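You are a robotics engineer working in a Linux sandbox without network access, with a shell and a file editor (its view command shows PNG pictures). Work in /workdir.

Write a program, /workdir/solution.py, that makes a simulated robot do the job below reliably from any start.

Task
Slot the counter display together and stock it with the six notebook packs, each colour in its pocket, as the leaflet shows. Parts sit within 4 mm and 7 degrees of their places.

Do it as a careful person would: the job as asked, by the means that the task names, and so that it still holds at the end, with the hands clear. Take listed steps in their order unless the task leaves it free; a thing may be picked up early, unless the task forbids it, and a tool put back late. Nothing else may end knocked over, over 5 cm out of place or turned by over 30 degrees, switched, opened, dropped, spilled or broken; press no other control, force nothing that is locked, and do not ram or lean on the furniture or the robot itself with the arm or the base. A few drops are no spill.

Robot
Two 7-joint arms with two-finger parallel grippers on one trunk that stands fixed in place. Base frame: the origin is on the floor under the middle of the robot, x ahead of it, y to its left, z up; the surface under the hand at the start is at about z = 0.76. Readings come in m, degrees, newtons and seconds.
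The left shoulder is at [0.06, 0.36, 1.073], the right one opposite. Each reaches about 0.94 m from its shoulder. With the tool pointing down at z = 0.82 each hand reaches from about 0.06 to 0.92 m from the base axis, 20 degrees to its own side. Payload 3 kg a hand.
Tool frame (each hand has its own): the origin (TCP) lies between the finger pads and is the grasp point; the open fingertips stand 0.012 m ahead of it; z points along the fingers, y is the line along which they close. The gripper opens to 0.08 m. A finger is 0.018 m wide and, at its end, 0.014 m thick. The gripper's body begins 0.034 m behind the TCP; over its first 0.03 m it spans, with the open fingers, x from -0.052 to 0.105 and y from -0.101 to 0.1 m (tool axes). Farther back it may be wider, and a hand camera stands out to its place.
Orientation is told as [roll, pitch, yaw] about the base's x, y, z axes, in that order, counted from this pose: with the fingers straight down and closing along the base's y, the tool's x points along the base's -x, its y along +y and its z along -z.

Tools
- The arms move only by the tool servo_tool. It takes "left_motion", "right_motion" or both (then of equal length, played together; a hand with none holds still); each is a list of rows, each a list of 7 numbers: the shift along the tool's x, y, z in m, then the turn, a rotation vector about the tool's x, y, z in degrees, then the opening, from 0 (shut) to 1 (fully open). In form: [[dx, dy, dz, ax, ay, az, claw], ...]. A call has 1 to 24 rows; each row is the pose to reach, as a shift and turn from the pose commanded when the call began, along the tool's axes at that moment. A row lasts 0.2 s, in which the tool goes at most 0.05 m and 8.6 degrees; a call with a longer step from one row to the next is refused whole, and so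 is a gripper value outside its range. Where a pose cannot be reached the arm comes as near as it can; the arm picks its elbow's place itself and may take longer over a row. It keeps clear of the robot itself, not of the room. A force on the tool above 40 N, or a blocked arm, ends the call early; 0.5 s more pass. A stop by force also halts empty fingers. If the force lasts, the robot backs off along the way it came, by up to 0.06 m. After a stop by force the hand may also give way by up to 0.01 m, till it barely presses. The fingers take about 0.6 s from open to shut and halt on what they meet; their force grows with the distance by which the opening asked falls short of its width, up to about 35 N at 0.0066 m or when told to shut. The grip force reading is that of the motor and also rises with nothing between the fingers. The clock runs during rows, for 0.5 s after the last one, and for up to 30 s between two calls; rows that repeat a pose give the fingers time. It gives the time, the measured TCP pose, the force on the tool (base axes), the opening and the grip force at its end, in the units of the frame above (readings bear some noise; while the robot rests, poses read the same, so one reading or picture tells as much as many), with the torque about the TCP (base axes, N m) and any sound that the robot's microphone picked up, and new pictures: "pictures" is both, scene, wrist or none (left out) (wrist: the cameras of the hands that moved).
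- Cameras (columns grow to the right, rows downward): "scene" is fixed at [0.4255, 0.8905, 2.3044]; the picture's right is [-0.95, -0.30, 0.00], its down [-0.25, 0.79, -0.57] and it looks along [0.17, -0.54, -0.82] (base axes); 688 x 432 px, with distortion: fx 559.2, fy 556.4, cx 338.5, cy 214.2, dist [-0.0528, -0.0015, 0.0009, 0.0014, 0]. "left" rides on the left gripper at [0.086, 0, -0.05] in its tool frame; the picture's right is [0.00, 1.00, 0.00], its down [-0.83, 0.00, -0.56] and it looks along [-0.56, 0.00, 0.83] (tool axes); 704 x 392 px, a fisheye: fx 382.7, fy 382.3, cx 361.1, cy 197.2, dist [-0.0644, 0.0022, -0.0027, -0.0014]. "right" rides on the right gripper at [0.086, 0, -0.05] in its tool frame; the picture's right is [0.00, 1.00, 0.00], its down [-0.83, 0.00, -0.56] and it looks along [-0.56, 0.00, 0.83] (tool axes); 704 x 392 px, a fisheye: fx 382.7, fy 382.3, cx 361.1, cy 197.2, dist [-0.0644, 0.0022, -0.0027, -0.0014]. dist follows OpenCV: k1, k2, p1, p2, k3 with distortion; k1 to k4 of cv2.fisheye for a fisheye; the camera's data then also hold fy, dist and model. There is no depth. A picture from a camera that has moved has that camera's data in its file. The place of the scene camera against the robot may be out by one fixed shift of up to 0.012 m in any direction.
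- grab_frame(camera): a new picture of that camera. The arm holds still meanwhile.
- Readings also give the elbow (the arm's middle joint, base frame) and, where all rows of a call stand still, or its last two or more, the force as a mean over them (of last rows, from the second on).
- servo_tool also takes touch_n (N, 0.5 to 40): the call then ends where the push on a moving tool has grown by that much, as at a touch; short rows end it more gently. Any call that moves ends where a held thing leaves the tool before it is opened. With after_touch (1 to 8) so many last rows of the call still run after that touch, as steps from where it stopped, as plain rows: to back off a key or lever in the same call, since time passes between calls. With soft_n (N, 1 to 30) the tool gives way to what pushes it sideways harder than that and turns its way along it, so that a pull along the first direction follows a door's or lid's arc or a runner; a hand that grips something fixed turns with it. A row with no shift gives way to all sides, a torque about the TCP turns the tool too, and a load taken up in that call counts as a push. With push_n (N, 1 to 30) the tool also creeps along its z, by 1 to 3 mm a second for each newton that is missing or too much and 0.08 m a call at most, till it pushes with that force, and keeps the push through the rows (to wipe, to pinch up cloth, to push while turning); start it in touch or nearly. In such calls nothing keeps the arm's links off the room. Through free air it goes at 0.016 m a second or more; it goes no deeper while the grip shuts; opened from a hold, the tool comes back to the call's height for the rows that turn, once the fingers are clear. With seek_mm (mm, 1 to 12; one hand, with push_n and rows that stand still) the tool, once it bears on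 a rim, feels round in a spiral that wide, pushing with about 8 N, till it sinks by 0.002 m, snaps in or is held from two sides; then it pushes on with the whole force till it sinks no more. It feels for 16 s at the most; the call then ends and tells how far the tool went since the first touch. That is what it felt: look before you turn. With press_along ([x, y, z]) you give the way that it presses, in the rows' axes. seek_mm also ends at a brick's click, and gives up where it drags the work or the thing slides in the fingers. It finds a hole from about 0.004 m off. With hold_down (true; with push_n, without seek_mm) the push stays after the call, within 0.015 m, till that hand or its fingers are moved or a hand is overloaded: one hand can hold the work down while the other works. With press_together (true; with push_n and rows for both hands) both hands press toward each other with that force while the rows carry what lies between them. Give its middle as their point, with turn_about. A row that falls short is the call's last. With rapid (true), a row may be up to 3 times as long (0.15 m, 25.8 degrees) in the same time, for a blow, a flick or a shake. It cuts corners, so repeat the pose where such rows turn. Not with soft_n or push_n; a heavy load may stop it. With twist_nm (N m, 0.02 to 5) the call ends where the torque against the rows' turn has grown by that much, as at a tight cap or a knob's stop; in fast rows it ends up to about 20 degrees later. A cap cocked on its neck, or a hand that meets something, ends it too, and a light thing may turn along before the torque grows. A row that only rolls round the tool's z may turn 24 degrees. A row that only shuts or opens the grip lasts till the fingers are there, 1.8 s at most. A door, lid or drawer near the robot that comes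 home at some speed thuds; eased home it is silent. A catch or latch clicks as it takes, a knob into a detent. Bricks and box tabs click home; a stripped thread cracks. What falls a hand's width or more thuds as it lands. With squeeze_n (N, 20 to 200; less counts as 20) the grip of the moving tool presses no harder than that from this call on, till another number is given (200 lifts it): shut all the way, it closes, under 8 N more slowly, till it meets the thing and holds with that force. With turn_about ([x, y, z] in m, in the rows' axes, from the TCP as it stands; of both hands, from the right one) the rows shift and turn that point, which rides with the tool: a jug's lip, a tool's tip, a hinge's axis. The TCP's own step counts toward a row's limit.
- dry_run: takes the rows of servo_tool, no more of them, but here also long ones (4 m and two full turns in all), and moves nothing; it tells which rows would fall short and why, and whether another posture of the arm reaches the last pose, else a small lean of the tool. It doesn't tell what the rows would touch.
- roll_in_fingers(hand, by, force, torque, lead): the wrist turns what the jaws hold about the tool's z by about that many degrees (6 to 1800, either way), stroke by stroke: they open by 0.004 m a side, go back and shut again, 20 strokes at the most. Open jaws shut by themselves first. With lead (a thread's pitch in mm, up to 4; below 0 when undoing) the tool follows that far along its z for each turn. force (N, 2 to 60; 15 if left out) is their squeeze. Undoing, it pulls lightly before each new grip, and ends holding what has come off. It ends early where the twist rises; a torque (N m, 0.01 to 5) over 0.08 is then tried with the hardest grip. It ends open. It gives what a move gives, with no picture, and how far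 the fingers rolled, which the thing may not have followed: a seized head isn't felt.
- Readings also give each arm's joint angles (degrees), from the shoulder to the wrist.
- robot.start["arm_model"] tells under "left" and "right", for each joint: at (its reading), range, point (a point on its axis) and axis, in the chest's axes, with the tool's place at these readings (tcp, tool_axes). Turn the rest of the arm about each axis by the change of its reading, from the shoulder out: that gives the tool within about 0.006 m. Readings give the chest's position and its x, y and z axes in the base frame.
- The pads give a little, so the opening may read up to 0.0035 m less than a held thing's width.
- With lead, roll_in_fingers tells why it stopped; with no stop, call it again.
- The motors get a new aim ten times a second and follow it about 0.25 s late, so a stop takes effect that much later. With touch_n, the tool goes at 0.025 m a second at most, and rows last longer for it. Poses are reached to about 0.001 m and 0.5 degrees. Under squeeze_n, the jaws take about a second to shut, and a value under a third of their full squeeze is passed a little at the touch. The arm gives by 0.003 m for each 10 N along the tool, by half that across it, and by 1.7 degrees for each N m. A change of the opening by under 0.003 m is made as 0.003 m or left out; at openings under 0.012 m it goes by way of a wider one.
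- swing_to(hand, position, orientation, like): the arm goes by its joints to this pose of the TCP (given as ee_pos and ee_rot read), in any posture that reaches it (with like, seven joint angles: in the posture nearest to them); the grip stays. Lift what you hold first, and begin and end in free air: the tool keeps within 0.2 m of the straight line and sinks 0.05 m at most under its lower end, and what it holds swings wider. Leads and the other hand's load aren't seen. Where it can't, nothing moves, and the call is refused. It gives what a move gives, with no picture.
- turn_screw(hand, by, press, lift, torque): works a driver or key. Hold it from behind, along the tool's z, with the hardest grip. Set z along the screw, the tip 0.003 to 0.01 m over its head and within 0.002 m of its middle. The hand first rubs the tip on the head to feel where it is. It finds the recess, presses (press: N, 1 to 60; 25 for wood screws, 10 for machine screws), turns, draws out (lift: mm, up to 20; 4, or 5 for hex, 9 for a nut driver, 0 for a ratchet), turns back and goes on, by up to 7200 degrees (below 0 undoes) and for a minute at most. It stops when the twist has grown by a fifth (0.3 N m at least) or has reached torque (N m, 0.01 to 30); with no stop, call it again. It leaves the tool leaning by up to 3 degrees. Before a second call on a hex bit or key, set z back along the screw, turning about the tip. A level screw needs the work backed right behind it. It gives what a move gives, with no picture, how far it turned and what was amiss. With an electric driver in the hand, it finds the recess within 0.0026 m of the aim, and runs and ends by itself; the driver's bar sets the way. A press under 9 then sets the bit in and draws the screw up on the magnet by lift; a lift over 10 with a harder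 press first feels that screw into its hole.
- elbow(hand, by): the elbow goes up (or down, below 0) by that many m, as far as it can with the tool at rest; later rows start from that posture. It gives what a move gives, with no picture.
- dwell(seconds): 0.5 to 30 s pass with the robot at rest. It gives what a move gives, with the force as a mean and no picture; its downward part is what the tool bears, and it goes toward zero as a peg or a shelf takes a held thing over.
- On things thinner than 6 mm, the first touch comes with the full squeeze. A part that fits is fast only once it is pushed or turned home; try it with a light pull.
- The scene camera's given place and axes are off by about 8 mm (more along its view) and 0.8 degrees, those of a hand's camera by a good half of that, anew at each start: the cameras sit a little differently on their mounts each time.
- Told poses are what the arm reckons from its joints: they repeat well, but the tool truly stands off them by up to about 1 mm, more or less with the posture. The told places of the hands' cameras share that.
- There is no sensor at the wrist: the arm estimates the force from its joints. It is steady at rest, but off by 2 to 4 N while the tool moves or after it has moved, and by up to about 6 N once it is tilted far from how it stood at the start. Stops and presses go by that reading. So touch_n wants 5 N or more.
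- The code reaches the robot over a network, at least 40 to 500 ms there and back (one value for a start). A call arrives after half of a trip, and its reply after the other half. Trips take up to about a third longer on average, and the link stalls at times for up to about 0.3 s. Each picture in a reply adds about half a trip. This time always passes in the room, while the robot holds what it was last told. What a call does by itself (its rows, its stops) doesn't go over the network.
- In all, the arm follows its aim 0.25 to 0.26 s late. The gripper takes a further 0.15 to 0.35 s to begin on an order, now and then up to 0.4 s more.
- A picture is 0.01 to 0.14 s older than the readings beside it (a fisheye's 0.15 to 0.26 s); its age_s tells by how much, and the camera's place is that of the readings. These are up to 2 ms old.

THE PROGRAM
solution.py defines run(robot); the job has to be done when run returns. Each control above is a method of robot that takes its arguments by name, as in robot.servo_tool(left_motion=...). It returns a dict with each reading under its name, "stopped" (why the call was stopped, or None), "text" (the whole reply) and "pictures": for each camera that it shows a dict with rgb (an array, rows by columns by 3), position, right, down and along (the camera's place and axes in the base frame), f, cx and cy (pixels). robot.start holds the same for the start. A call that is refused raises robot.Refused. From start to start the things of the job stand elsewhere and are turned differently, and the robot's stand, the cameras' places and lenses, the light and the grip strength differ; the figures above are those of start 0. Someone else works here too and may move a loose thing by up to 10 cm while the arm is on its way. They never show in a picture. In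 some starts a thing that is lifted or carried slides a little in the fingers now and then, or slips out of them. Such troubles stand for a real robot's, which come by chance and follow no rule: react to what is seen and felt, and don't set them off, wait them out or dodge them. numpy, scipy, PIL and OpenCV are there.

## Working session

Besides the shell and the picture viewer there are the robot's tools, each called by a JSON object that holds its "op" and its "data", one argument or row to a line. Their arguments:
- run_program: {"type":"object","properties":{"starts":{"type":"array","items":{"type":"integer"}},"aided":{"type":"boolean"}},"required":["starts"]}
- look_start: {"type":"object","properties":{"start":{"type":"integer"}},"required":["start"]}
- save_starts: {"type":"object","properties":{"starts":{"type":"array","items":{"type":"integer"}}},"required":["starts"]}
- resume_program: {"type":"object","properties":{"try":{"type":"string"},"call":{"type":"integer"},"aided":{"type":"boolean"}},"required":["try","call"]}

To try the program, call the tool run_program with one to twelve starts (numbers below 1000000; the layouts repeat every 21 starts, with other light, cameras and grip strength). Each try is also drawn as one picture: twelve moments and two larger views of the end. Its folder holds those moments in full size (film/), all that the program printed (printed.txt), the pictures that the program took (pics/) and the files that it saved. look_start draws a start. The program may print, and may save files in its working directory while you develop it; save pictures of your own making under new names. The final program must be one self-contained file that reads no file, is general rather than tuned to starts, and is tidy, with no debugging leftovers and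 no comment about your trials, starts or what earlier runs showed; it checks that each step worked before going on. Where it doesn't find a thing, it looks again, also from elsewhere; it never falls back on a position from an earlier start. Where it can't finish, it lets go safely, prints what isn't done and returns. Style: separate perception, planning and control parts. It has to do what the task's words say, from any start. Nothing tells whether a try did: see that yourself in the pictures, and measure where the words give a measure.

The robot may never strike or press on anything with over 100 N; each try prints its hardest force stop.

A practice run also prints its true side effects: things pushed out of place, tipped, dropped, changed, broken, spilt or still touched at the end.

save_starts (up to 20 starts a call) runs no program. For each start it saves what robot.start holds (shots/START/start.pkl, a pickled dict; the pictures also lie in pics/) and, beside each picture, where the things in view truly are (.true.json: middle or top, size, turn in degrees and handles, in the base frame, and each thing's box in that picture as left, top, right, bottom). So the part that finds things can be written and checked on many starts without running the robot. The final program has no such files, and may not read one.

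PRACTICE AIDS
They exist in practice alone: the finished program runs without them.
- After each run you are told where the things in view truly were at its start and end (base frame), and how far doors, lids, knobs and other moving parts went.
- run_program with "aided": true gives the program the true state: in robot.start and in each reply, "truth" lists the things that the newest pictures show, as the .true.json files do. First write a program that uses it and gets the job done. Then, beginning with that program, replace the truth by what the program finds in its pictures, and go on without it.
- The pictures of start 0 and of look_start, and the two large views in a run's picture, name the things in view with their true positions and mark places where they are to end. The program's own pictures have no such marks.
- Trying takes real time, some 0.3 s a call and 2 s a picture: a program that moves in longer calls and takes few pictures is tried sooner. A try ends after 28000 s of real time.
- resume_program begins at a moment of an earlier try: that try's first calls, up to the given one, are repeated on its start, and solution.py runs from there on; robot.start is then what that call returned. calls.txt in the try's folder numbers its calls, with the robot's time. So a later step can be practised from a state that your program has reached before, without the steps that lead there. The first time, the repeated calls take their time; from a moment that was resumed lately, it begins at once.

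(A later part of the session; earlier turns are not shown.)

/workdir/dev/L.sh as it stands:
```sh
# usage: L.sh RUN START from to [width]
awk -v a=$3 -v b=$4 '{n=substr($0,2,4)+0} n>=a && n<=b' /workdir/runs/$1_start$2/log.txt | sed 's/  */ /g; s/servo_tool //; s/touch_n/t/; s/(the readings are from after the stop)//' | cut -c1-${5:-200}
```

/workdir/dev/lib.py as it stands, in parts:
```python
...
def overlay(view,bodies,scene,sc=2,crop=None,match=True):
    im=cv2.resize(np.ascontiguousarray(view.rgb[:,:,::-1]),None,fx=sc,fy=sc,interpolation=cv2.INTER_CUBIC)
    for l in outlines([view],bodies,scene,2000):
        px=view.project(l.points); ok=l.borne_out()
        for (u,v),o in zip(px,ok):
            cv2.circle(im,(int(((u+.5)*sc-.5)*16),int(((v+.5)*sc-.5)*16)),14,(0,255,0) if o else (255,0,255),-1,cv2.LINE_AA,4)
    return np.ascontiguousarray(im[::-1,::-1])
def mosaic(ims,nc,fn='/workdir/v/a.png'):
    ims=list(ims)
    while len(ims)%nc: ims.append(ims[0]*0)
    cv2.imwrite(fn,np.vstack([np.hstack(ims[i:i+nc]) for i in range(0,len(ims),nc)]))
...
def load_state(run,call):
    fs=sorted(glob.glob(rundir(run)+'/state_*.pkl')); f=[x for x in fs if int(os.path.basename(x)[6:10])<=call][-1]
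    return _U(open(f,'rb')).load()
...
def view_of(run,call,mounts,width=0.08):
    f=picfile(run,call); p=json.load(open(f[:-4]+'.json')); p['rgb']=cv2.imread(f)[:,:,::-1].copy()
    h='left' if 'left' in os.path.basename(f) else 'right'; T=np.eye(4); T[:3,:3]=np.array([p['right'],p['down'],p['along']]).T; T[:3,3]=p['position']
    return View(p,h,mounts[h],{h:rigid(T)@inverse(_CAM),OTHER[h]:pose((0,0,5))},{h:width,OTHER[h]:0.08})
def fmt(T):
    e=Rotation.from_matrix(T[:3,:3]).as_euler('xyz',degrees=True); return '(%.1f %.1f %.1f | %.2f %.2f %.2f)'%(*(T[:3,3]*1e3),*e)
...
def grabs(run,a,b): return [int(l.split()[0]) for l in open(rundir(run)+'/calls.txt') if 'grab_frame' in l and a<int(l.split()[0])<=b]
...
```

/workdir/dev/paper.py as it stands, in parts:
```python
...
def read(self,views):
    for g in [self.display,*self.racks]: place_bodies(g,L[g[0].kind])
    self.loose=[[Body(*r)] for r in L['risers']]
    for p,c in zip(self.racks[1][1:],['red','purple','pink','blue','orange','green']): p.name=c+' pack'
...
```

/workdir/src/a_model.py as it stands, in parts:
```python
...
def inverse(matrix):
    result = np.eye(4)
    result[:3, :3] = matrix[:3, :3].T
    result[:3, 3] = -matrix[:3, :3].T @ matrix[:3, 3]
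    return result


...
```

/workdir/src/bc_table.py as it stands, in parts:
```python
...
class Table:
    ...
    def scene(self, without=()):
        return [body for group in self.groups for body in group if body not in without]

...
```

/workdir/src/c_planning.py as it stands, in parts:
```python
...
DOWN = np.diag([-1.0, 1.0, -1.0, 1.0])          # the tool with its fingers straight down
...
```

```bash
cd /workdir && bash dev/L.sh 027 20 660 830 170 | grep -v "t': [0-9.]*} [lr] \|confirm plinth" | cut -c1-175| head -70; echo; bash dev/L.sh 027 18 640 740 170 | grep -v "t': [0-9.]*} [lr] \|confirm plinth" | head -50
```

```text
[ 660 1140.1] close_on tall riser right (0.0 0.0 32.0 | 0.00 0.00 -180.00) tool (516.2 -404.0 792.0 | 0.00 -0.00 179.83) True w 0.0294
[ 660 1140.1] lift tall riser right
[ 665 1147.7] held True moved (1.46 -0.02 1.68 | -0.01 1.06 0.46) disp (0.15 0.21 0.25 | 0.11 -0.05 -0.01) rel (56.9 26.3 207.3 | -0.31 1.41 0.30) sup 0.43 0.66
[ 669 1152.1] held True moved (-0.22 -2.31 -0.10 | 0.47 1.02 -0.29) disp (0.05 0.10 -0.02 | 0.12 -0.04 0.04) rel (54.9 23.8 166.3 | 0.74 0.92 -0.51) sup 0.57 0.76
[ 675 1157.2] held True moved (-0.04 0.44 0.55 | 0.31 0.19 -0.09) disp (0.09 0.17 0.16 | 0.10 -0.03 0.00) rel (54.9 26.3 165.6 | 0.27 0.19 -0.09) sup 0.49 0.85
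[ 680 1165.1] lower 11.0 left 0.7
[ 682 1168.7] . {'t': 8} STOP row 9 (right hand): touch r [ 0.5521 -0.0964 0.9337] F[1.2, -1.5, -0.4] w0.0294
[ 682 1168.7] lower 40.6 left 28.7
[ 683 1173.7] . {'push_n': 7, 'press_along': [-0.036643708706556276, -0.0069765716401126165, 0.9993040408506211]} r [ 0.5522 -0.096 0.9335] F[1.7, 0.3, 6.0] w0.0294
[ 686 1175.7] held True moved (0.16 -0.00 -0.07 | -0.09 -0.49 -0.05) disp (0.08 0.19 0.11 | 0.16 -0.01 0.03) rel (55.4 28.2 202.6 | -0.28 -0.31 -0.40) sup 0.49 0.74
[ 690 1180.2] held True moved (-0.14 0.02 -0.32 | -0.03 -0.10 -0.07) disp (0.01 0.05 0.12 | 0.13 0.00 0.07) rel (54.9 25.9 164.8 | -0.28 -0.43 0.01) sup 0.51 0.87
[ 695 1188.0] lower 11.0 left 0.5
[ 697 1191.6] . {'t': 8} STOP row 9 (right hand): touch r [ 0.5517 -0.0965 0.9338] F[1.2, -0.3, 2.1] w0.0294
[ 697 1191.6] lower 39.7 left 28.4
[ 698 1196.7] . {'push_n': 7, 'press_along': [-0.03489949670250097, -0.006977007502815375, 0.9993664725696063]} r [ 0.5517 -0.0957 0.9334] F[0.6, -2.1, 7.8] w0.0294
[ 701 1198.7] held True moved (0.22 0.04 0.05 | 0.13 0.09 -0.17) disp (-0.03 0.08 -0.25 | 0.18 -0.00 0.03) rel (55.5 28.4 202.7 | 0.01 -0.23 0.33) sup 0.48 0.71
[ 705 1203.3] held True moved (0.12 0.22 0.26 | 0.09 0.07 -0.06) disp (0.11 0.14 0.17 | 0.10 -0.02 0.02) rel (54.9 25.2 165.9 | -0.02 -0.05 -0.09) sup 0.48 0.82
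[ 710 1211.1] lower 11.0 left -0.1
[ 712 1214.7] . {'t': 8} STOP row 9 (right hand): touch r [ 0.5524 -0.0954 0.9335] F[1.0, -0.6, 0.8] w0.0294
[ 712 1214.7] lower 39.7 left 28.4
[ 713 1219.7] . {'push_n': 7, 'press_along': [-0.033155178388526274, -0.013954504154976502, 0.9993527935418073]} r [ 0.5526 -0.0954 0.9332] F[-0.3, -1.1, 6.1] w0.0294
[ 716 1221.7] held True moved (-0.20 -0.12 -0.28 | -0.23 -0.26 0.18) disp (0.08 0.13 -0.14 | 0.20 -0.04 -0.02) rel (55.2 28.7 203.4 | -0.35 0.01 0.23) sup 0.51 0.77
[ 720 1226.4] held True moved (-0.18 -0.20 0.14 | -0.12 0.04 0.20) disp (0.02 0.15 0.15 | 0.13 -0.00 0.02) rel (55.4 26.0 165.5 | -0.40 0.01 0.43) sup 0.54 0.80
[ 725 1234.5] lower 11.0 left -0.2
[ 727 1238.1] . {'t': 8} STOP row 9 (right hand): touch r [ 0.5513 -0.0958 0.9335] F[0.7, -0.1, 1.3] w0.0294
[ 727 1238.1] lower 40.2 left 28.3
[ 728 1243.2] . {'push_n': 7, 'press_along': [-0.02617694830787316, -0.00872354513260873, 0.9996192610877437]} r [ 0.5516 -0.0956 0.9335] F[0.5, -2.2, 6.4] w0.0294
[ 729 1245.2] Trouble: the tall riser does not go in
[ 729 1245.2] RECOVER
[ 729 1245.2] ===== fit tall riser
[ 733 1248.2] held True moved (0.07 -0.08 -0.02 | -0.12 -0.19 0.11) disp (0.09 0.21 0.11 | 0.19 -0.02 0.01) rel (55.6 25.9 204.7 | -0.58 -0.26 0.31) sup 0.46 0.74
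[ 737 1252.7] held True moved (-0.12 -0.32 -0.13 | -0.03 0.11 -0.05) disp (0.04 0.17 0.20 | 0.15 -0.00 0.04) rel (55.1 25.2 165.2 | -0.07 -0.37 0.21) sup 0.52 0.78
[ 742 1260.8] lower 11.0 left -0.3
[ 744 1264.3] . {'t': 8} STOP row 9 (right hand): touch r [ 0.5519 -0.0957 0.9334] F[0.7, -1.4, 2.3] w0.0294
[ 744 1264.3] lower 39.7 left 27.9
[ 745 1269.4] . {'push_n': 7, 'press_along': [-0.03141075907812829, -0.0034889289894660443, 0.9995004710297248]} r [ 0.5513 -0.0959 0.9331] F[0.1, -0.7, 7.5] w0.0294
[ 748 1271.4] held True moved (0.05 0.29 0.20 | 0.23 0.02 -0.08) disp (0.03 0.10 0.04 | 0.14 -0.01 0.01) rel (55.3 27.5 202.8 | 0.07 -0.04 0.26) sup 0.49 0.72
[ 752 1275.9] held True moved (0.19 0.03 0.22 | -0.04 -0.05 0.13) disp (0.04 0.10 0.07 | 0.11 -0.02 0.02) rel (55.2 25.4 165.5 | -0.34 0.02 0.36) sup 0.54 0.78
[ 757 1283.8] lower 11.0 left -0.4
[ 759 1287.5] . {'t': 8} STOP row 9 (right hand): touch r [ 0.552 -0.0953 0.9335] F[-0.3, -0.9, 3.1] w0.0294
[ 759 1287.5] lower 40.2 left 28.6
[ 760 1292.5] . {'push_n': 7, 'press_along': [-0.026176948307873156, -0.012212814374187335, 0.9995827202099627]} r [ 0.5523 -0.095 0.9333] F[-0.1, -1.3, 7.5] w0.0294
[ 763 1294.5] held True moved (-0.18 -0.28 -0.29 | -0.03 0.13 -0.03) disp (0.03 0.13 0.06 | 0.15 -0.00 0.01) rel (54.3 28.0 202.6 | -0.21 -0.16 -0.22) sup 0.49 0.75
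[ 767 1299.2] held True moved (-0.19 -0.33 0.27 | 0.01 0.11 0.20) disp (-0.03 0.06 0.09 | 0.12 0.01 0.04) rel (55.2 25.5 166.2 | -0.17 -0.07 0.46) sup 0.51 0.78
[ 772 1307.2] lower 11.0 left -0.2
[ 774 1310.8] . {'t': 8} STOP row 9 (right hand): touch r [ 0.5518 -0.0962 0.9333] F[-1.2, -1.8, 1.7] w0.0294
[ 774 1310.8] lower 40.2 left 28.4
[ 775 1315.8] . {'push_n': 7, 'press_along': [-0.027921638723568877, -0.003489290462737573, 0.9996040250734574]} r [ 0.5523 -0.0953 0.9335] F[-0.7, 0.4, 6.3] w0.0294
[ 778 1317.8] held True moved (0.24 0.79 -0.08 | 0.33 0.06 -0.51) disp (0.15 -0.01 -0.06 | 0.01 -0.06 0.02) rel (55.0 26.7 203.1 | 0.08 0.16 -0.40) sup 0.48 0.68
[ 782 1322.5] held True moved (0.00 0.20 -0.08 | 0.12 0.11 -0.30) disp (0.18 0.06 0.14 | -0.01 -0.06 -0.05) rel (54.7 25.8 165.2 | 0.12 -0.23 -0.11) sup 0.54 0.78
[ 787 1330.5] lower 11.0 left 0.3
[ 789 1334.1] . {'t': 8} STOP row 9 (right hand): touch r [ 0.5535 -0.0959 0.9336] F[1.3, -1.3, 1.8] w0.0294
[ 789 1334.1] lower 40.2 left 28.5
[ 790 1339.2] . {'push_n': 7, 'press_along': [-0.03838780908751994, -0.015695739705996962, 0.9991396398244548]} r [ 0.5529 -0.0956 0.9333] F[-0.4, -0.3, 8.4] w0.0294
[ 791 1341.2] Trouble: the tall riser does not go in
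[ 791 1341.2] RECOVER
[ 791 1341.2] ===== fit tall riser
[ 795 1343.2] held True moved (-0.21 0.34 0.22 | 0.11 0.50 0.04) disp (0.13 0.13 0.26 | 0.05 -0.03 -0.02) rel (55.0 26.3 206.2 | -0.33 0.54 0.27) sup 0.54 0.61
[ 799 1347.8] held True moved (0.42 -0.07 -0.17 | -0.04 -0.36 -0.06) disp (0.18 0.06 0.19 | 0.02 -0.05 -0.04) rel (55.7 25.9 165.9 | -0.03 -0.50 0.18) sup 0.51 0.81
[ 804 1355.7] lower 11.0 left 0.2
[ 806 1359.1] lower 8.9 left 0.1
[ 806 1359.1] inserted, height 120.1 drop 120.0
[ 807 1360.6] . {'squeeze_n': 200} heard: thud r [ 0.5522 -0.0951 0.9362] F[0.8, -0.5, 1.4] w0.0337
[ 812 1364.9] part tall riser True (2.83 -1.65 0.00 | 0.39 0.00 -0.20) sup 0.85
[ 812 1364.9] ===== fit blue pack
[ 814 1369.1] confirm pack rack True (-1.34 -1.30 -0.00 | -0.00 0.00 -0.20) sup 0.75
[ 814 1369.1] part blue pack True (-0.01 0.28 0.00 | 0.11 -0.00 -0.21) sup 0.71
[ 819 1377.4] close_on blue pack right (0.0 0.0 141.5 | 0.00 0.00 -180.00) tool (721.8 -451.5 907.5 | -0.11 -0.00 93.33) True w 0.0297
[ 819 1377.4] lift blue pack right
[ 825 1390.6] held True moved (0.53 0.13 1.48 | 0.11 0.18 -0.42) disp (0.17 0.44 -0.07 | 0.20 -0.10 -0.02) rel (-55.6 -49.4 148.3 | -0.19 0.38 -0.26) sup 0.77 0.47

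[ 644 1184.5] part pink pack True (-0.37 -0.09 0.39 | -0.11 -0.24 -0.26) sup 0.59
[ 644 1184.5] ===== fit purple pack
[ 646 1189.3] confirm pack rack True (-1.11 -0.01 -0.00 | -0.00 0.00 -0.14) sup 0.84
[ 646 1189.3] part purple pack True (0.09 -0.05 -0.00 | -0.01 0.00 0.06) sup 0.71
[ 651 1198.5] close_on purple pack right (0.0 0.0 123.0 | 0.00 0.00 -180.00) tool (678.2 -355.7 889.0 | 0.01 -0.00 92.89) True w 0.0295
[ 651 1198.5] lift purple pack right
[ 656 1205.4] held True moved (-1.16 -0.81 0.96 | 0.10 0.32 0.97) disp (-0.13 -0.06 -0.64 | -0.03 -0.01 -0.03) rel (54.7 25.2 206.3 | 0.24 0.43 1.10) sup 0.73 0.69
[ 660 1210.9] held True moved (0.84 -0.60 -0.24 | -0.08 -0.18 0.72) disp (0.02 0.01 -0.08 | -0.03 -0.02 -0.08) rel (56.2 25.7 164.0 | 0.04 -0.45 0.84) sup 0.81 0.81
[ 666 1217.0] held True moved (-0.37 -0.12 -0.43 | 0.01 -0.00 0.32) disp (-0.14 -0.03 -0.16 | -0.02 0.05 -0.05) rel (54.6 25.7 164.9 | 0.16 -0.02 0.36) sup 0.78 0.77
[ 670 1224.7] . {'t': 8.0} STOP row 8 (right hand): touch r [ 0.5617 -0.0251 1.0441] F[-0.8, -1.5, -3.8] w0.0295
[ 670 1224.7] lower 11.0 left 7.8
[ 673 1226.4] held True moved (-0.05 0.36 0.40 | 0.17 0.16 -0.13) disp (-0.27 -0.12 -0.66 | -0.01 0.08 0.02) rel (54.1 25.5 205.5 | 0.12 0.22 -0.24) sup 0.77 0.75
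[ 677 1232.1] held True moved (0.65 -0.33 0.06 | -0.08 -0.21 0.10) disp (-0.06 0.00 -0.10 | -0.02 0.02 -0.05) rel (55.9 25.5 163.3 | -0.08 -0.62 0.43) sup 0.80 0.81
[ 681 1239.7] . {'t': 8.0} STOP row 7 (right hand): touch r [ 0.5642 -0.0238 1.0443] F[-0.5, -0.5, -2.9] w0.0295
[ 681 1239.7] lower 11.0 left 8.4
[ 684 1241.4] held True moved (-0.67 0.38 -0.01 | 0.09 0.19 -0.16) disp (-0.22 -0.11 -0.68 | -0.04 0.03 0.01) rel (54.9 26.5 205.3 | -0.06 0.15 -0.30) sup 0.71 0.76
[ 688 1247.0] held True moved (0.31 -0.61 -0.01 | -0.16 -0.13 0.31) disp (-0.08 -0.02 -0.04 | -0.03 0.04 -0.03) rel (55.5 26.3 163.7 | 0.05 -0.40 0.59) sup 0.81 0.76
[ 693 1256.0] . {'t': 8.0} STOP row 8 (right hand): touch r [ 0.5626 -0.0234 1.0445] F[-1.3, -1.3, -3.0] w0.0295
[ 693 1256.0] lower 11.0 left 8.1
[ 696 1257.8] held True moved (-0.68 0.51 0.18 | 0.25 0.28 -0.15) disp (-0.20 -0.14 -0.57 | -0.03 0.04 0.02) rel (54.4 25.6 205.7 | 0.20 -0.12 -0.11) sup 0.75 0.78
[ 700 1263.5] held True moved (0.99 -0.29 -0.06 | -0.15 -0.23 0.06) disp (-0.12 0.01 -0.06 | -0.02 0.05 -0.06) rel (54.5 25.3 163.5 | -0.15 0.05 -0.01) sup 0.83 0.79
[ 705 1272.8] . {'t': 8.0} STOP row 8 (right hand): touch r [ 0.5633 -0.0245 1.0443] F[0.1, 0.9, -3.1] w0.0295
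[ 705 1272.8] lower 11.0 left 8.2
[ 706 1274.5] Trouble: the purple pack does not go in
[ 706 1274.5] RECOVER
[ 706 1274.5] ===== fit purple pack
[ 710 1277.4] held True moved (-0.57 0.41 0.15 | 0.02 0.23 -0.25) disp (-0.35 -0.07 -0.63 | 0.00 0.08 0.00) rel (55.3 25.6 205.6 | -0.06 -0.16 -0.43) sup 0.76 0.75
[ 714 1283.1] held True moved (0.37 -0.39 -0.37 | -0.03 -0.23 0.25) disp (-0.12 -0.04 -0.06 | -0.03 0.05 -0.04) rel (55.3 25.5 163.8 | -0.15 -0.35 0.38) sup 0.82 0.81
[ 719 1291.8] . {'t': 8.0} STOP row 7 (right hand): touch r [ 0.563 -0.0238 1.0445] F[-1.3, 0.2, -2.3] w0.0295
[ 719 1291.8] lower 11.0 left 9.0
[ 722 1293.6] held True moved (-0.21 0.16 0.20 | 0.08 0.20 -0.19) disp (-0.34 -0.11 -0.56 | -0.01 0.09 -0.00) rel (54.5 25.9 205.4 | 0.21 -0.00 -0.30) sup 0.74 0.75
[ 726 1299.0] held True moved (0.29 -0.09 -0.14 | -0.12 -0.18 0.04) disp (-0.16 -0.02 -0.10 | -0.03 0.07 -0.05) rel (54.8 25.7 164.1 | -0.18 0.25 0.41) sup 0.82 0.87
[ 731 1308.5] . {'t': 8.0} STOP row 10 (right hand): touch r [ 0.5634 -0.0244 1.0442] F[-0.6, -0.8, -4.1] w0.0295
[ 731 1308.5] lower 11.0 left 7.3
[ 734 1310.2] held True moved (-0.61 0.29 0.17 | 0.09 0.24 -0.01) disp (-0.27 -0.09 -0.60 | -0.02 0.06 0.02) rel (54.9 25.7 204.9 | -0.31 0.20 -0.26) sup 0.72 0.76
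[ 738 1315.5] held True moved (0.30 -0.41 -0.33 | -0.06 -0.15 0.12) disp (-0.17 -0.02 -0.08 | -0.02 0.07 -0.04) rel (55.7 25.6 163.9 | -0.08 -0.37 0.41) sup 0.82 0.86
```

```bash
cd /workdir && bash dev/L.sh 027 18 734 760 200; cat > /tmp/c2.py <<'EOF'
exec(open('/workdir/dev/lib.py').read())
run='027_start18'; job=load_state(run,707); t=job.table
(h,hold),=job.held.items(); print(h,fmt(hold.grip@DOWN))
for p in t.display: print(p.name,fmt(inverse(t.display[0].pose)@p.pose))
cs=grabs(run,712,714); views=[view_of(run,c,t.mounts,0.03 if i else 0.08) for i,c in enumerate(cs)]
tool=views[1].told@inverse(_CAM); hold.part.pose=tool@inverse(hold.grip)
mosaic([overlay(v,[hold.part,*t.display],[hold.part,*t.scene()],2) for v in views],1)
EOF
python /tmp/c2.py
```

```text
[ 734 1310.2] held True moved (-0.61 0.29 0.17 | 0.09 0.24 -0.01) disp (-0.27 -0.09 -0.60 | -0.02 0.06 0.02) rel (54.9 25.7 204.9 | -0.31 0.20 -0.26) sup 0.72 0.76
[ 736 1315.5] . {'t': 8} r [ 0.5625 -0.0238 1.0462] F[-1.2, -0.5, -4.5] w0.0295
[ 738 1315.5] held True moved (0.30 -0.41 -0.33 | -0.06 -0.15 0.12) disp (-0.17 -0.02 -0.08 | -0.02 0.07 -0.04) rel (55.7 25.6 163.9 | -0.08 -0.37 0.41) sup 0.82 0.86
[ 743 1324.6] . {'t': 8.0} r [ 0.5623 -0.0232 1.0358] F[-1.3, 0.3, -5.6] w0.0295
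[ 743 1324.6] lower 11.0 left 0.3
[ 745 1330.9] . {'t': 8} r [ 0.5636 -0.0234 0.9771] F[-1.2, -0.8, -3.9] w0.0295
[ 745 1330.9] lower 58.7 left -0.2
[ 745 1330.9] inserted, height 8.8 drop 9.0
[ 751 1337.3] confirm plinth True (0.47 0.92 0.08 | 0.02 -0.07 0.09) sup 0.78
[ 751 1337.3] part purple pack True (-1.83 0.58 0.39 | 0.29 0.00 -0.48) sup 0.80
[ 751 1337.3] ===== fit post
[ 751 1337.3] slide post stand (-19.00 -35.20 -0.00 | 0.00 0.00 -20.00)
[ 753 1342.8] confirm post stand True (1.34 2.57 0.00 | 0.00 0.00 -2.34) sup 0.73
[ 753 1342.8] part post True (1.82 0.21 -0.00 | 0.01 -0.00 -0.11) sup 0.91
[ 756 1350.3] . {'t': 8} r [ 0.9401 -0.2284 0.9908] F[-2.2, -0.2, -0.9] w0.0251
[ 759 1353.7] close_on post right (-7.0 0.0 225.5 | 0.00 -36.00 0.00) tool (940.6 -228.7 991.5 | 0.01 -36.00 32.21) True w 0.0136
right (-0.2 1.8 122.2 | 0.14 0.19 177.95)
plinth (0.0 0.0 0.0 | 0.00 0.00 0.00)
panel (-110.4 -10.9 7.2 | 0.28 -0.20 90.12)
panel (0.3 -11.2 7.4 | -0.01 0.01 90.17)
panel (109.9 -11.2 7.1 | 0.14 -0.07 89.98)
price board (-0.4 -66.9 26.2 | 0.29 0.60 0.07)
low board (-0.8 -29.3 26.7 | 0.15 0.39 0.01)
high board (0.1 8.6 26.5 | 0.15 0.15 0.08)
tall board (-1.6 47.7 25.9 | 0.56 0.38 0.09)
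low riser (-57.2 -9.8 25.9 | 0.09 -0.01 0.61)
low riser (54.1 -10.6 25.2 | 0.53 0.07 179.71)
tall riser (-54.2 29.7 26.0 | 0.25 0.00 179.75)
tall riser (54.4 27.9 26.0 | 0.70 0.04 -179.97)
blue pack (-54.3 -47.3 25.7 | 0.08 -0.13 -0.70)
orange pack (56.0 -47.4 25.8 | 0.07 -0.13 -0.70)
red pack (-54.3 -9.1 56.1 | -0.02 -0.27 -0.38)
green pack (56.4 -8.4 56.2 | 0.33 0.02 0.25)
pink pack (-55.4 27.2 86.4 | -0.11 -0.24 -0.26)
```

View /workdir/v/a.png

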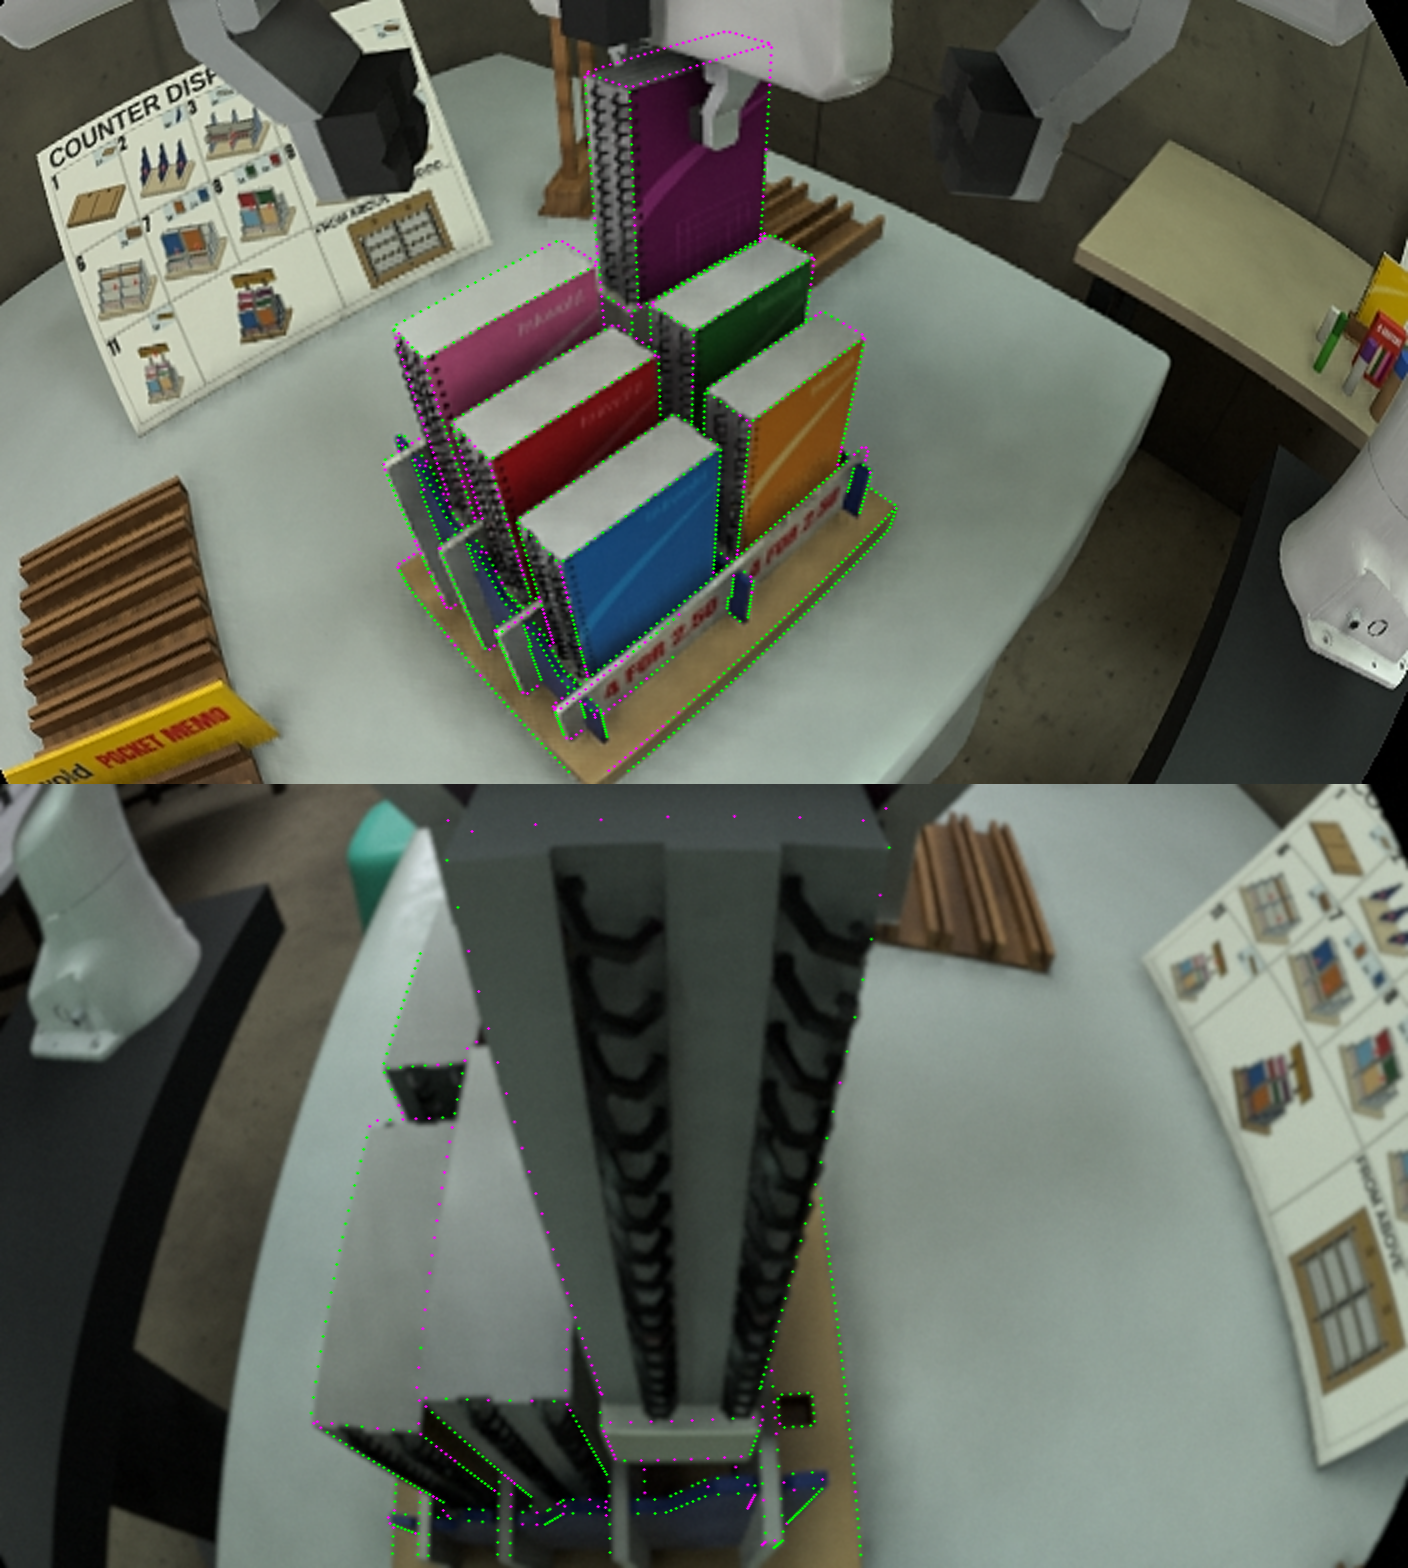

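```bash
cd /workdir && wc -l src/*.py && cat src/a_model.py
```

```text
   410 src/a_model.py
   447 src/b_perception.py
   251 src/bb_search.py
   145 src/bc_table.py
   578 src/c_planning.py
   132 src/d_control.py
   665 src/e_job.py
  2628 total
"""Builds the counter display and stocks it, step by step as its leaflet shows.

Parts of this file:
  MODEL       shapes of the kit, of its racks and of the hands; the leaflet's places
  PERCEPTION  finds those shapes in the hand cameras' pictures
  PLANNING    reach, clearance, routes, grasps and the building site
  CONTROL     moves the arms and the fingers
  JOB         the leaflet's steps, each one checked before the next
"""
import copy
import functools
import itertools
from contextlib import suppress

import cv2
import numpy as np
from scipy.optimize import linear_sum_assignment
from scipy.spatial.transform import Rotation

# ======================================================================================
# MODEL
# A thing's frame: origin in the middle of its foot, x to the right, y to the back, z up.
# Lengths are in m and angles in degrees.
# ======================================================================================

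TABLE_Z = 0.76
HANDS = ("left", "right")
EX, EY, EZ = np.eye(3)


def pose(position=(0, 0, 0), yaw=0.0, pitch=0.0, roll=0.0):
    matrix = np.eye(4)
    matrix[:3, :3] = Rotation.from_euler("xyz", [roll, pitch, yaw], degrees=True).as_matrix()
    matrix[:3, 3] = position
    return matrix


def step_pose(step):
    """The pose(s) of a shift and a rotation vector, given as six numbers."""
    step = np.asarray(step, float)
    matrix = np.zeros(step.shape[:-1] + (4, 4))
    matrix[..., :3, :3] = Rotation.from_rotvec(step[..., 3:], degrees=True).as_matrix()
    matrix[..., :3, 3] = step[..., :3]
    matrix[..., 3, 3] = 1
    return matrix


def pose_step(matrix):
    return np.r_[matrix[:3, 3], Rotation.from_matrix(matrix[:3, :3]).as_rotvec(degrees=True)]


def inverse(matrix):
    result = np.eye(4)
    result[:3, :3] = matrix[:3, :3].T
    result[:3, 3] = -matrix[:3, :3].T @ matrix[:3, 3]
    return result


def rigid(matrix):
    """The pose, rid of the rounding errors that products of poses gather."""
    result, turn = matrix.copy(), matrix[:3, :3]
    result[:3, :3] = 1.5 * turn - 0.5 * turn @ turn.T @ turn
    return result


def apply(matrix, points):
    return np.asarray(points) @ matrix[:3, :3].T + matrix[:3, 3]


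def raised(matrix, height):
    return pose((0, 0, height)) @ matrix


def blend(start, end, share):
    return start @ step_pose(pose_step(inverse(start) @ end) * share)


def gap_between(first, second):
    """Distance and angle between two poses."""
    step = pose_step(inverse(first) @ second)
    return np.linalg.norm(step[:3]), np.linalg.norm(step[3:])


def yaw_of(matrix):
    return np.degrees(np.arctan2(matrix[1, 0], matrix[0, 0]))


def wrap(angle, period=360.0):
    return (angle + period / 2) % period - period / 2


def unit(vector):
    vector = np.asarray(vector, float)
    return vector / np.maximum(np.linalg.norm(vector, axis=-1, keepdims=True), 1e-12)


class Shape:
    """Boxes that fill a thing, and points along its edges with the two faces that meet there."""

    SPACING = 0.004

    def __init__(self):
        self.lows, self.highs = np.zeros((0, 3)), np.zeros((0, 3))
        self.edges = np.zeros((0, 6, 3))  # point, direction, then normal and breadth of each face
        self.lines = []                   # the two ends of each edge

    @property
    def size(self):
        return self.highs.max(0) - self.lows.min(0)

    @property
    def middle(self):
        return (self.highs.max(0) + self.lows.min(0)) / 2

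    @property
    def corners(self):
        return np.array([corner for ends in zip(self.lows, self.highs) for corner in itertools.product(*zip(*ends))])

    def fill(self, low, high):
        self.lows, self.highs = np.vstack([self.lows, low]), np.vstack([self.highs, high])
        return self

    def edge(self, start, end, *faces):
        start, end = np.asarray(start, float), np.asarray(end, float)
        count = max(1, round(np.linalg.norm(end - start) / self.SPACING))
        rows = np.tile([start, unit(end - start), *faces], (count, 1, 1))
        rows[:, 0] += np.outer((np.arange(count) + 0.5) / count, end - start)
        self.edges = np.concatenate([self.edges, rows])
        self.lines.append((start, end))

    def box(self, low, high, along=(0, 1, 2), foot=True):
        """A box with its edges along the given axes."""
        ends, size, axes = np.array([low, high], float), np.subtract(high, low), np.eye(3)
        for axis in along:
            a, b = [i for i in range(3) if i != axis]
            for i, j in itertools.product((0, 1), repeat=2):
                if b == 2 and j == 0 and not foot:
                    continue
                start = ends[0].copy()
                start[a], start[b] = ends[i, a], ends[j, b]
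                out_a, out_b = axes[a] * (2 * i - 1), axes[b] * (2 * j - 1)
                self.edge(start, start + axes[axis] * size[axis],
                          out_a, -out_b * size[b], out_b, -out_a * size[a])
        return self.fill(low, high)

    def block(self, x, y, top, bottom=0.0, at=(0, 0), **options):
        return self.box([at[0] - x / 2, at[1] - y / 2, bottom],
                        [at[0] + x / 2, at[1] + y / 2, top], **options)

    def recess(self, at, x, y, top, depth):
        """The rim of a slot or hole in a top face."""
        for out, half, run in ((EX, x / 2, EY * y / 2), (EY, y / 2, EX * x / 2)):
            for side in (-1, 1):
                middle = np.array([*at, top]) + side * half * out
                self.edge(middle - run, middle + run, EZ, side * out * 0.015, -side * out, -EZ * depth)

    def plate(self, outline, thickness):
        """A flat part in the x-z plane; the outline runs anticlockwise."""
        corners = np.array([[x, 0, z] for x, z in outline])
        sides = np.roll(corners, -1, 0) - corners
        outs, half = unit(np.cross(EY, sides)), EY * thickness / 2
        for i, (corner, side, out) in enumerate(zip(corners, sides, outs)):
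            if np.linalg.norm(side) > 0.003:
                for face in (-1, 1):
                    self.edge(corner + face * half, corner + side + face * half,
                              face * EY, -out * 0.02, out, -face * 2 * half)
            if unit(sides[i - 1]) @ out > 0.3:
                self.edge(corner - half, corner + half, out, side, outs[i - 1], -sides[i - 1])
        return self


PLATE = 0.004                                   # thickness of panels and boards
PLINTH_TOP, SLOT_DEPTH = 0.026, 0.018
SLOT_X, SLOT_Y = (-0.11, 0.0, 0.11), -0.0105
HOLE_X, HOLE_Y = (-0.055, 0.055), 0.0745
NOTCH_AT = (-0.0567, -0.0189, 0.0189, 0.0567)   # along a panel, from its low end
NOTCH_ENTRY = 0.0265                            # how high a board is when it enters the notches
BOARD_HEIGHT = {"price board": 0.045, "low board": 0.075, "high board": 0.105, "tall board": 0.135}
POST_SIDE, POST_LENGTH, POST_SLOT = 0.014, 0.2535, 0.025
PACK_THICKNESS = 0.029
RACK_FLOOR = 0.006


def plinth_shape():
    shape = Shape().block(0.27, 0.193, PLINTH_TOP)
    for x in SLOT_X:
        shape.recess((x, SLOT_Y), 0.0046, 0.1412, PLINTH_TOP, SLOT_DEPTH)
    for x in HOLE_X:
        shape.recess((x, HOLE_Y), 0.0148, 0.0148, PLINTH_TOP, SLOT_DEPTH)
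    return shape


def panel_shape():
    shape, flat, notch, bevel, t = Shape(), 0.0133, 0.0024, 0.0018, PLATE / 2
    outline = [(-0.07, bevel), (-0.07 + bevel, 0), (0.07 - bevel, 0), (0.07, bevel)]
    for at, height in reversed(list(zip(NOTCH_AT, BOARD_HEIGHT.values()))):
        top = height + SLOT_DEPTH
        outline += [(at + flat, top), (at + notch + bevel, top), (at + notch, top - bevel),
                    (at + notch, top - 0.028), (at - notch, top - 0.028), (at - notch, top - bevel),
                    (at - notch - bevel, top), (at - flat, top)]
        shape.fill([at - flat, -t, 0], [at - notch, t, top])
        shape.fill([at - notch, -t, 0], [at + notch, t, top - 0.028])
        shape.fill([at + notch, -t, 0], [at + flat, t, top])
        if at < NOTCH_AT[-1]:
            shape.fill([at + flat, -t, 0], [at + flat + 0.0056, t, top + 0.007])
            shape.fill([at + flat + 0.0056, -t, 0], [at + flat + 0.0112, t, top + 0.022])
    return shape.plate(outline, PLATE)


def board_shape(height, slots=SLOT_X):
    shape, slot, bevel, t, deep = Shape(), 0.0024, 0.0018, PLATE / 2, height - 0.0275
    outline, left = [(-0.125, height), (-0.125, 0)], -0.125
    for x in slots:
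        outline += [(x - slot - bevel, 0), (x - slot, bevel), (x - slot, deep),
                    (x + slot, deep), (x + slot, bevel), (x + slot + bevel, 0)]
        shape.fill([left, -t, 0], [x - slot, t, height])
        shape.fill([x - slot, -t, deep], [x + slot, t, height])
        left = x + slot
    shape.fill([left, -t, 0], [0.125, t, height])
    return shape.plate(outline + [(0.125, 0), (0.125, height)], PLATE)


def post_shape():
    """Its slot runs along its y."""
    half, slot, bevel, top, floor = POST_SIDE / 2, 0.0024, 0.0012, POST_LENGTH, POST_LENGTH - POST_SLOT
    side = [(half, 0), (half, top), (slot + bevel, top), (slot, top - bevel), (slot, floor)]
    shape = Shape().plate(side + [(-x, z) for x, z in reversed(side)], POST_SIDE)
    shape.fill([-half, -half, 0], [half, half, floor])
    return shape.fill([-half, -half, floor], [-slot, half, top]).fill([slot, -half, floor], [half, half, top])


def pack_shape():
    tray = Shape().block(0.1, 0.03, 0.034)
    return tray.block(0.09, PACK_THICKNESS, 0.147, 0.034, foot=False)


def board_rack_shape():
    shape = Shape().block(0.2, 0.297, RACK_FLOOR, along=(1,))
    for row, side in itertools.product(range(8), (-1, 1)):
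        shape.block(0.2, 0.006, 0.022, RACK_FLOOR, (0, -0.14 + 0.04 * row + side * 0.0055), foot=False)
    return shape


def pack_rack_shape():
    shape = Shape().block(0.252, 0.166, RACK_FLOOR, along=(1,))
    for y, side in itertools.product((-0.06, 0, 0.06), (-1, 1)):
        shape.block(0.252, 0.006, 0.026, RACK_FLOOR, (0, y + side * 0.02), foot=False)
    return shape


SHAPES = {
    "plinth": plinth_shape(),
    "panel": panel_shape(),
    **{name: board_shape(height) for name, height in BOARD_HEIGHT.items()},
    "header": board_shape(0.075, ()),
    "low riser": Shape().block(0.101, 0.03, 0.03),
    "tall riser": Shape().block(0.101, 0.03, 0.06),
    "pack": pack_shape(),
    "post": post_shape(),
    "board rack": board_rack_shape(),
    "pack rack": pack_rack_shape(),
    "post stand": Shape().block(0.15, 0.06, 0.005, foot=False).block(0.15, 0.04, 0.0335, 0.005, foot=False),
}

# Colours as (red - green, blue - green) over the sum, after balancing on the table.
COLOURS = {
    "white": (0.0, -0.01), "wood": (0.11, -0.11), "yellow": (0.12, -0.38), "navy": (-0.10, 0.30),
    "red": (0.52, 0.0), "pink": (0.28, 0.12), "purple": (0.32, 0.23), "blue": (-0.28, 0.29),
    "green": (-0.42, -0.33), "orange": (0.30, -0.29),
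}
PRINTED = {"header": 0.0, "price board": -0.125}    # from where on their fronts bear red words
KIND_COLOUR = {"panel": "navy", "header": "yellow", "pack": "white", **dict.fromkeys(BOARD_HEIGHT, "white")}

# The leaflet's pockets, by rows from the front, each as (left, right).
POCKETS = (("blue", "orange"), ("red", "green"), ("pink", "purple"))
POCKET_FLOOR = (0.0, 0.03, 0.06)
# No finger fits into a pocket beside a part, so these are let go from up to this high over its floor.
POCKETED = {"low riser": 0.103, "tall riser": 0.123, "pack": 0.014}

# What the racks hold, and where.
BOARD_RACK = [(kind, pose((-0.009 * (kind == "panel"), -0.14 + 0.04 * row, RACK_FLOOR)))
              for row, kind in enumerate(("price board", "header", "low board", "high board",
                                          "panel", "panel", "panel", "tall board"))]
PACK_RACK = [("pack", pose((x, y, RACK_FLOOR))) for y in (-0.06, 0, 0.06) for x in (-0.065, 0.065)]
POST_STAND = [("post", pose((x, 0, RACK_FLOOR), yaw=90)) for x in (-0.04, 0.04)]


def panel_place(x):
    return pose((x, SLOT_Y, PLINTH_TOP - SLOT_DEPTH), yaw=90)


def board_place(kind):
    return pose((0, SLOT_Y + NOTCH_AT[list(BOARD_HEIGHT).index(kind)], PLINTH_TOP))


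def pocket_place(row, side, height=0.0):
    y = SLOT_Y + (NOTCH_AT[row] + NOTCH_AT[row + 1]) / 2
    return pose(((-0.055, 0.055)[side], y, PLINTH_TOP + height))


def post_place(x):
    return pose((x, HOLE_Y, PLINTH_TOP - SLOT_DEPTH), yaw=90)


HEADER_PLACE = pose((0, HOLE_Y, PLINTH_TOP - SLOT_DEPTH + POST_LENGTH - POST_SLOT))


class Step:
    """One of the leaflet's steps: the name of a part and its place on the plinth, later the part itself."""

    def __init__(self, name, place):
        self.name, self.place, self.part = name, place, None


def leaflet():
    steps = [Step("panel", panel_place(x)) for x in SLOT_X]
    steps += [Step(kind, board_place(kind)) for kind in BOARD_HEIGHT]
    steps += [Step(kind, pocket_place(row, side)) for row, kind in ((1, "low riser"), (2, "tall riser"))
              for side in (0, 1)]
    steps += [Step(f"{colour} pack", pocket_place(row, side, POCKET_FLOOR[row]))
              for row, colours in enumerate(POCKETS) for side, colour in enumerate(colours)]
    return steps + [Step("post", post_place(x)) for x in HOLE_X] + [Step("header", HEADER_PLACE)]


class Body:
    """A thing in the room, where it is believed to be."""

    def __init__(self, kind, place, shape=None):
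        self.kind, self.pose = kind, place
        self.shape = shape or SHAPES[kind]
        self.colour = KIND_COLOUR.get(kind, "wood")
        self.name = kind
        self.snags = []                 # grips that did not work
        self.homes = []                 # poses that it may fall into

    @property
    def middle(self):
        return apply(self.pose, self.shape.middle)


TABLE = Body("table", pose((0, 0, TABLE_Z)), Shape().fill([0.3, -1.5, -0.1], [1.5, 1.5, 0]))


def half_turns(shape):
    """The turns that bring a shape's bounding box onto itself."""
    middle = pose(shape.middle)
    rolls = range(0, 360, 90 if abs(shape.size[1] - shape.size[2]) < 1e-6 else 180)
    return [middle @ pose(yaw=yaw, roll=roll) @ inverse(middle) for roll in rolls for yaw in (0, 180)]


def same_outline(shape):
    """The turns that bring a shape onto itself."""
    corners = shape.corners
    return [turn for turn in half_turns(shape)
            if np.abs(apply(turn, corners)[:, None] - corners).max(2).min(1).max() < 0.0005]


def laid_flat(body):
    """The body's pose with a face flat on the table, if it is close to that."""
    up = body.pose[:3, np.argmax(np.abs(body.pose[2, :3]))]
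    up = up * np.sign(up[2])
    middle = pose(body.middle)
    place = middle @ step_pose([0, 0, 0, *np.degrees(np.cross(up, EZ))]) @ inverse(middle) @ body.pose
    height = apply(place, body.shape.corners)[:, 2].min() - TABLE_Z
    return raised(place, -height) if up[2] > np.cos(np.radians(4)) and abs(height) < 0.003 else None


def loaded(kind, contents=()):
    """A thing that stands on the table, followed by the things that it holds."""
    return [Body(kind, np.eye(4)), *(Body(part, place) for part, place in contents)]


def move_bodies(bodies, motion):
    for body in bodies:
        body.pose = rigid(motion @ body.pose)


def place_bodies(bodies, place):
    """Puts the first body at the place, and takes the others along."""
    move_bodies(bodies, place @ inverse(bodies[0].pose))


FULL_OPENING, FINGER_TIP = 0.08, 0.012


def finger_shape(opening):
    shape = Shape()
    for side in (-1, 1):
        for x, inner, outer, z0, z1 in ((0.009, 0, 0.017, 0.003, FINGER_TIP),
                                        (0.0095, 0, 0.021, -0.009, 0.003),
                                        (0.0105, 0.002, 0.0265, -0.034, -0.009)):
            y0, y1 = sorted((side * (opening / 2 + inner), side * (opening / 2 + outer)))
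            shape.fill([-x, y0, z0], [x, y1, z1])
    return shape


PALM = (Shape()
        .fill([-0.021, -0.102, -0.05], [0.021, 0.102, -0.034])
        .fill([-0.032, -0.104, -0.105], [0.032, 0.104, -0.05])
        .fill([-0.053, -0.04, -0.075], [-0.028, 0.04, -0.034])
        .fill([0.03, -0.015, -0.1], [0.07, 0.015, -0.055])
        .fill([0.065, -0.025, -0.075], [0.106, 0.025, -0.034])
        .fill([-0.05, -0.05, -0.28], [0.05, 0.05, -0.105]))


FOREARM_END = Shape().fill([-0.055, -0.06, -0.2], [0.055, 0.06, 0.1])


def hand_bodies(tool, opening):
    return [Body("fingers", tool, finger_shape(opening)), Body("palm", tool, PALM)]
```

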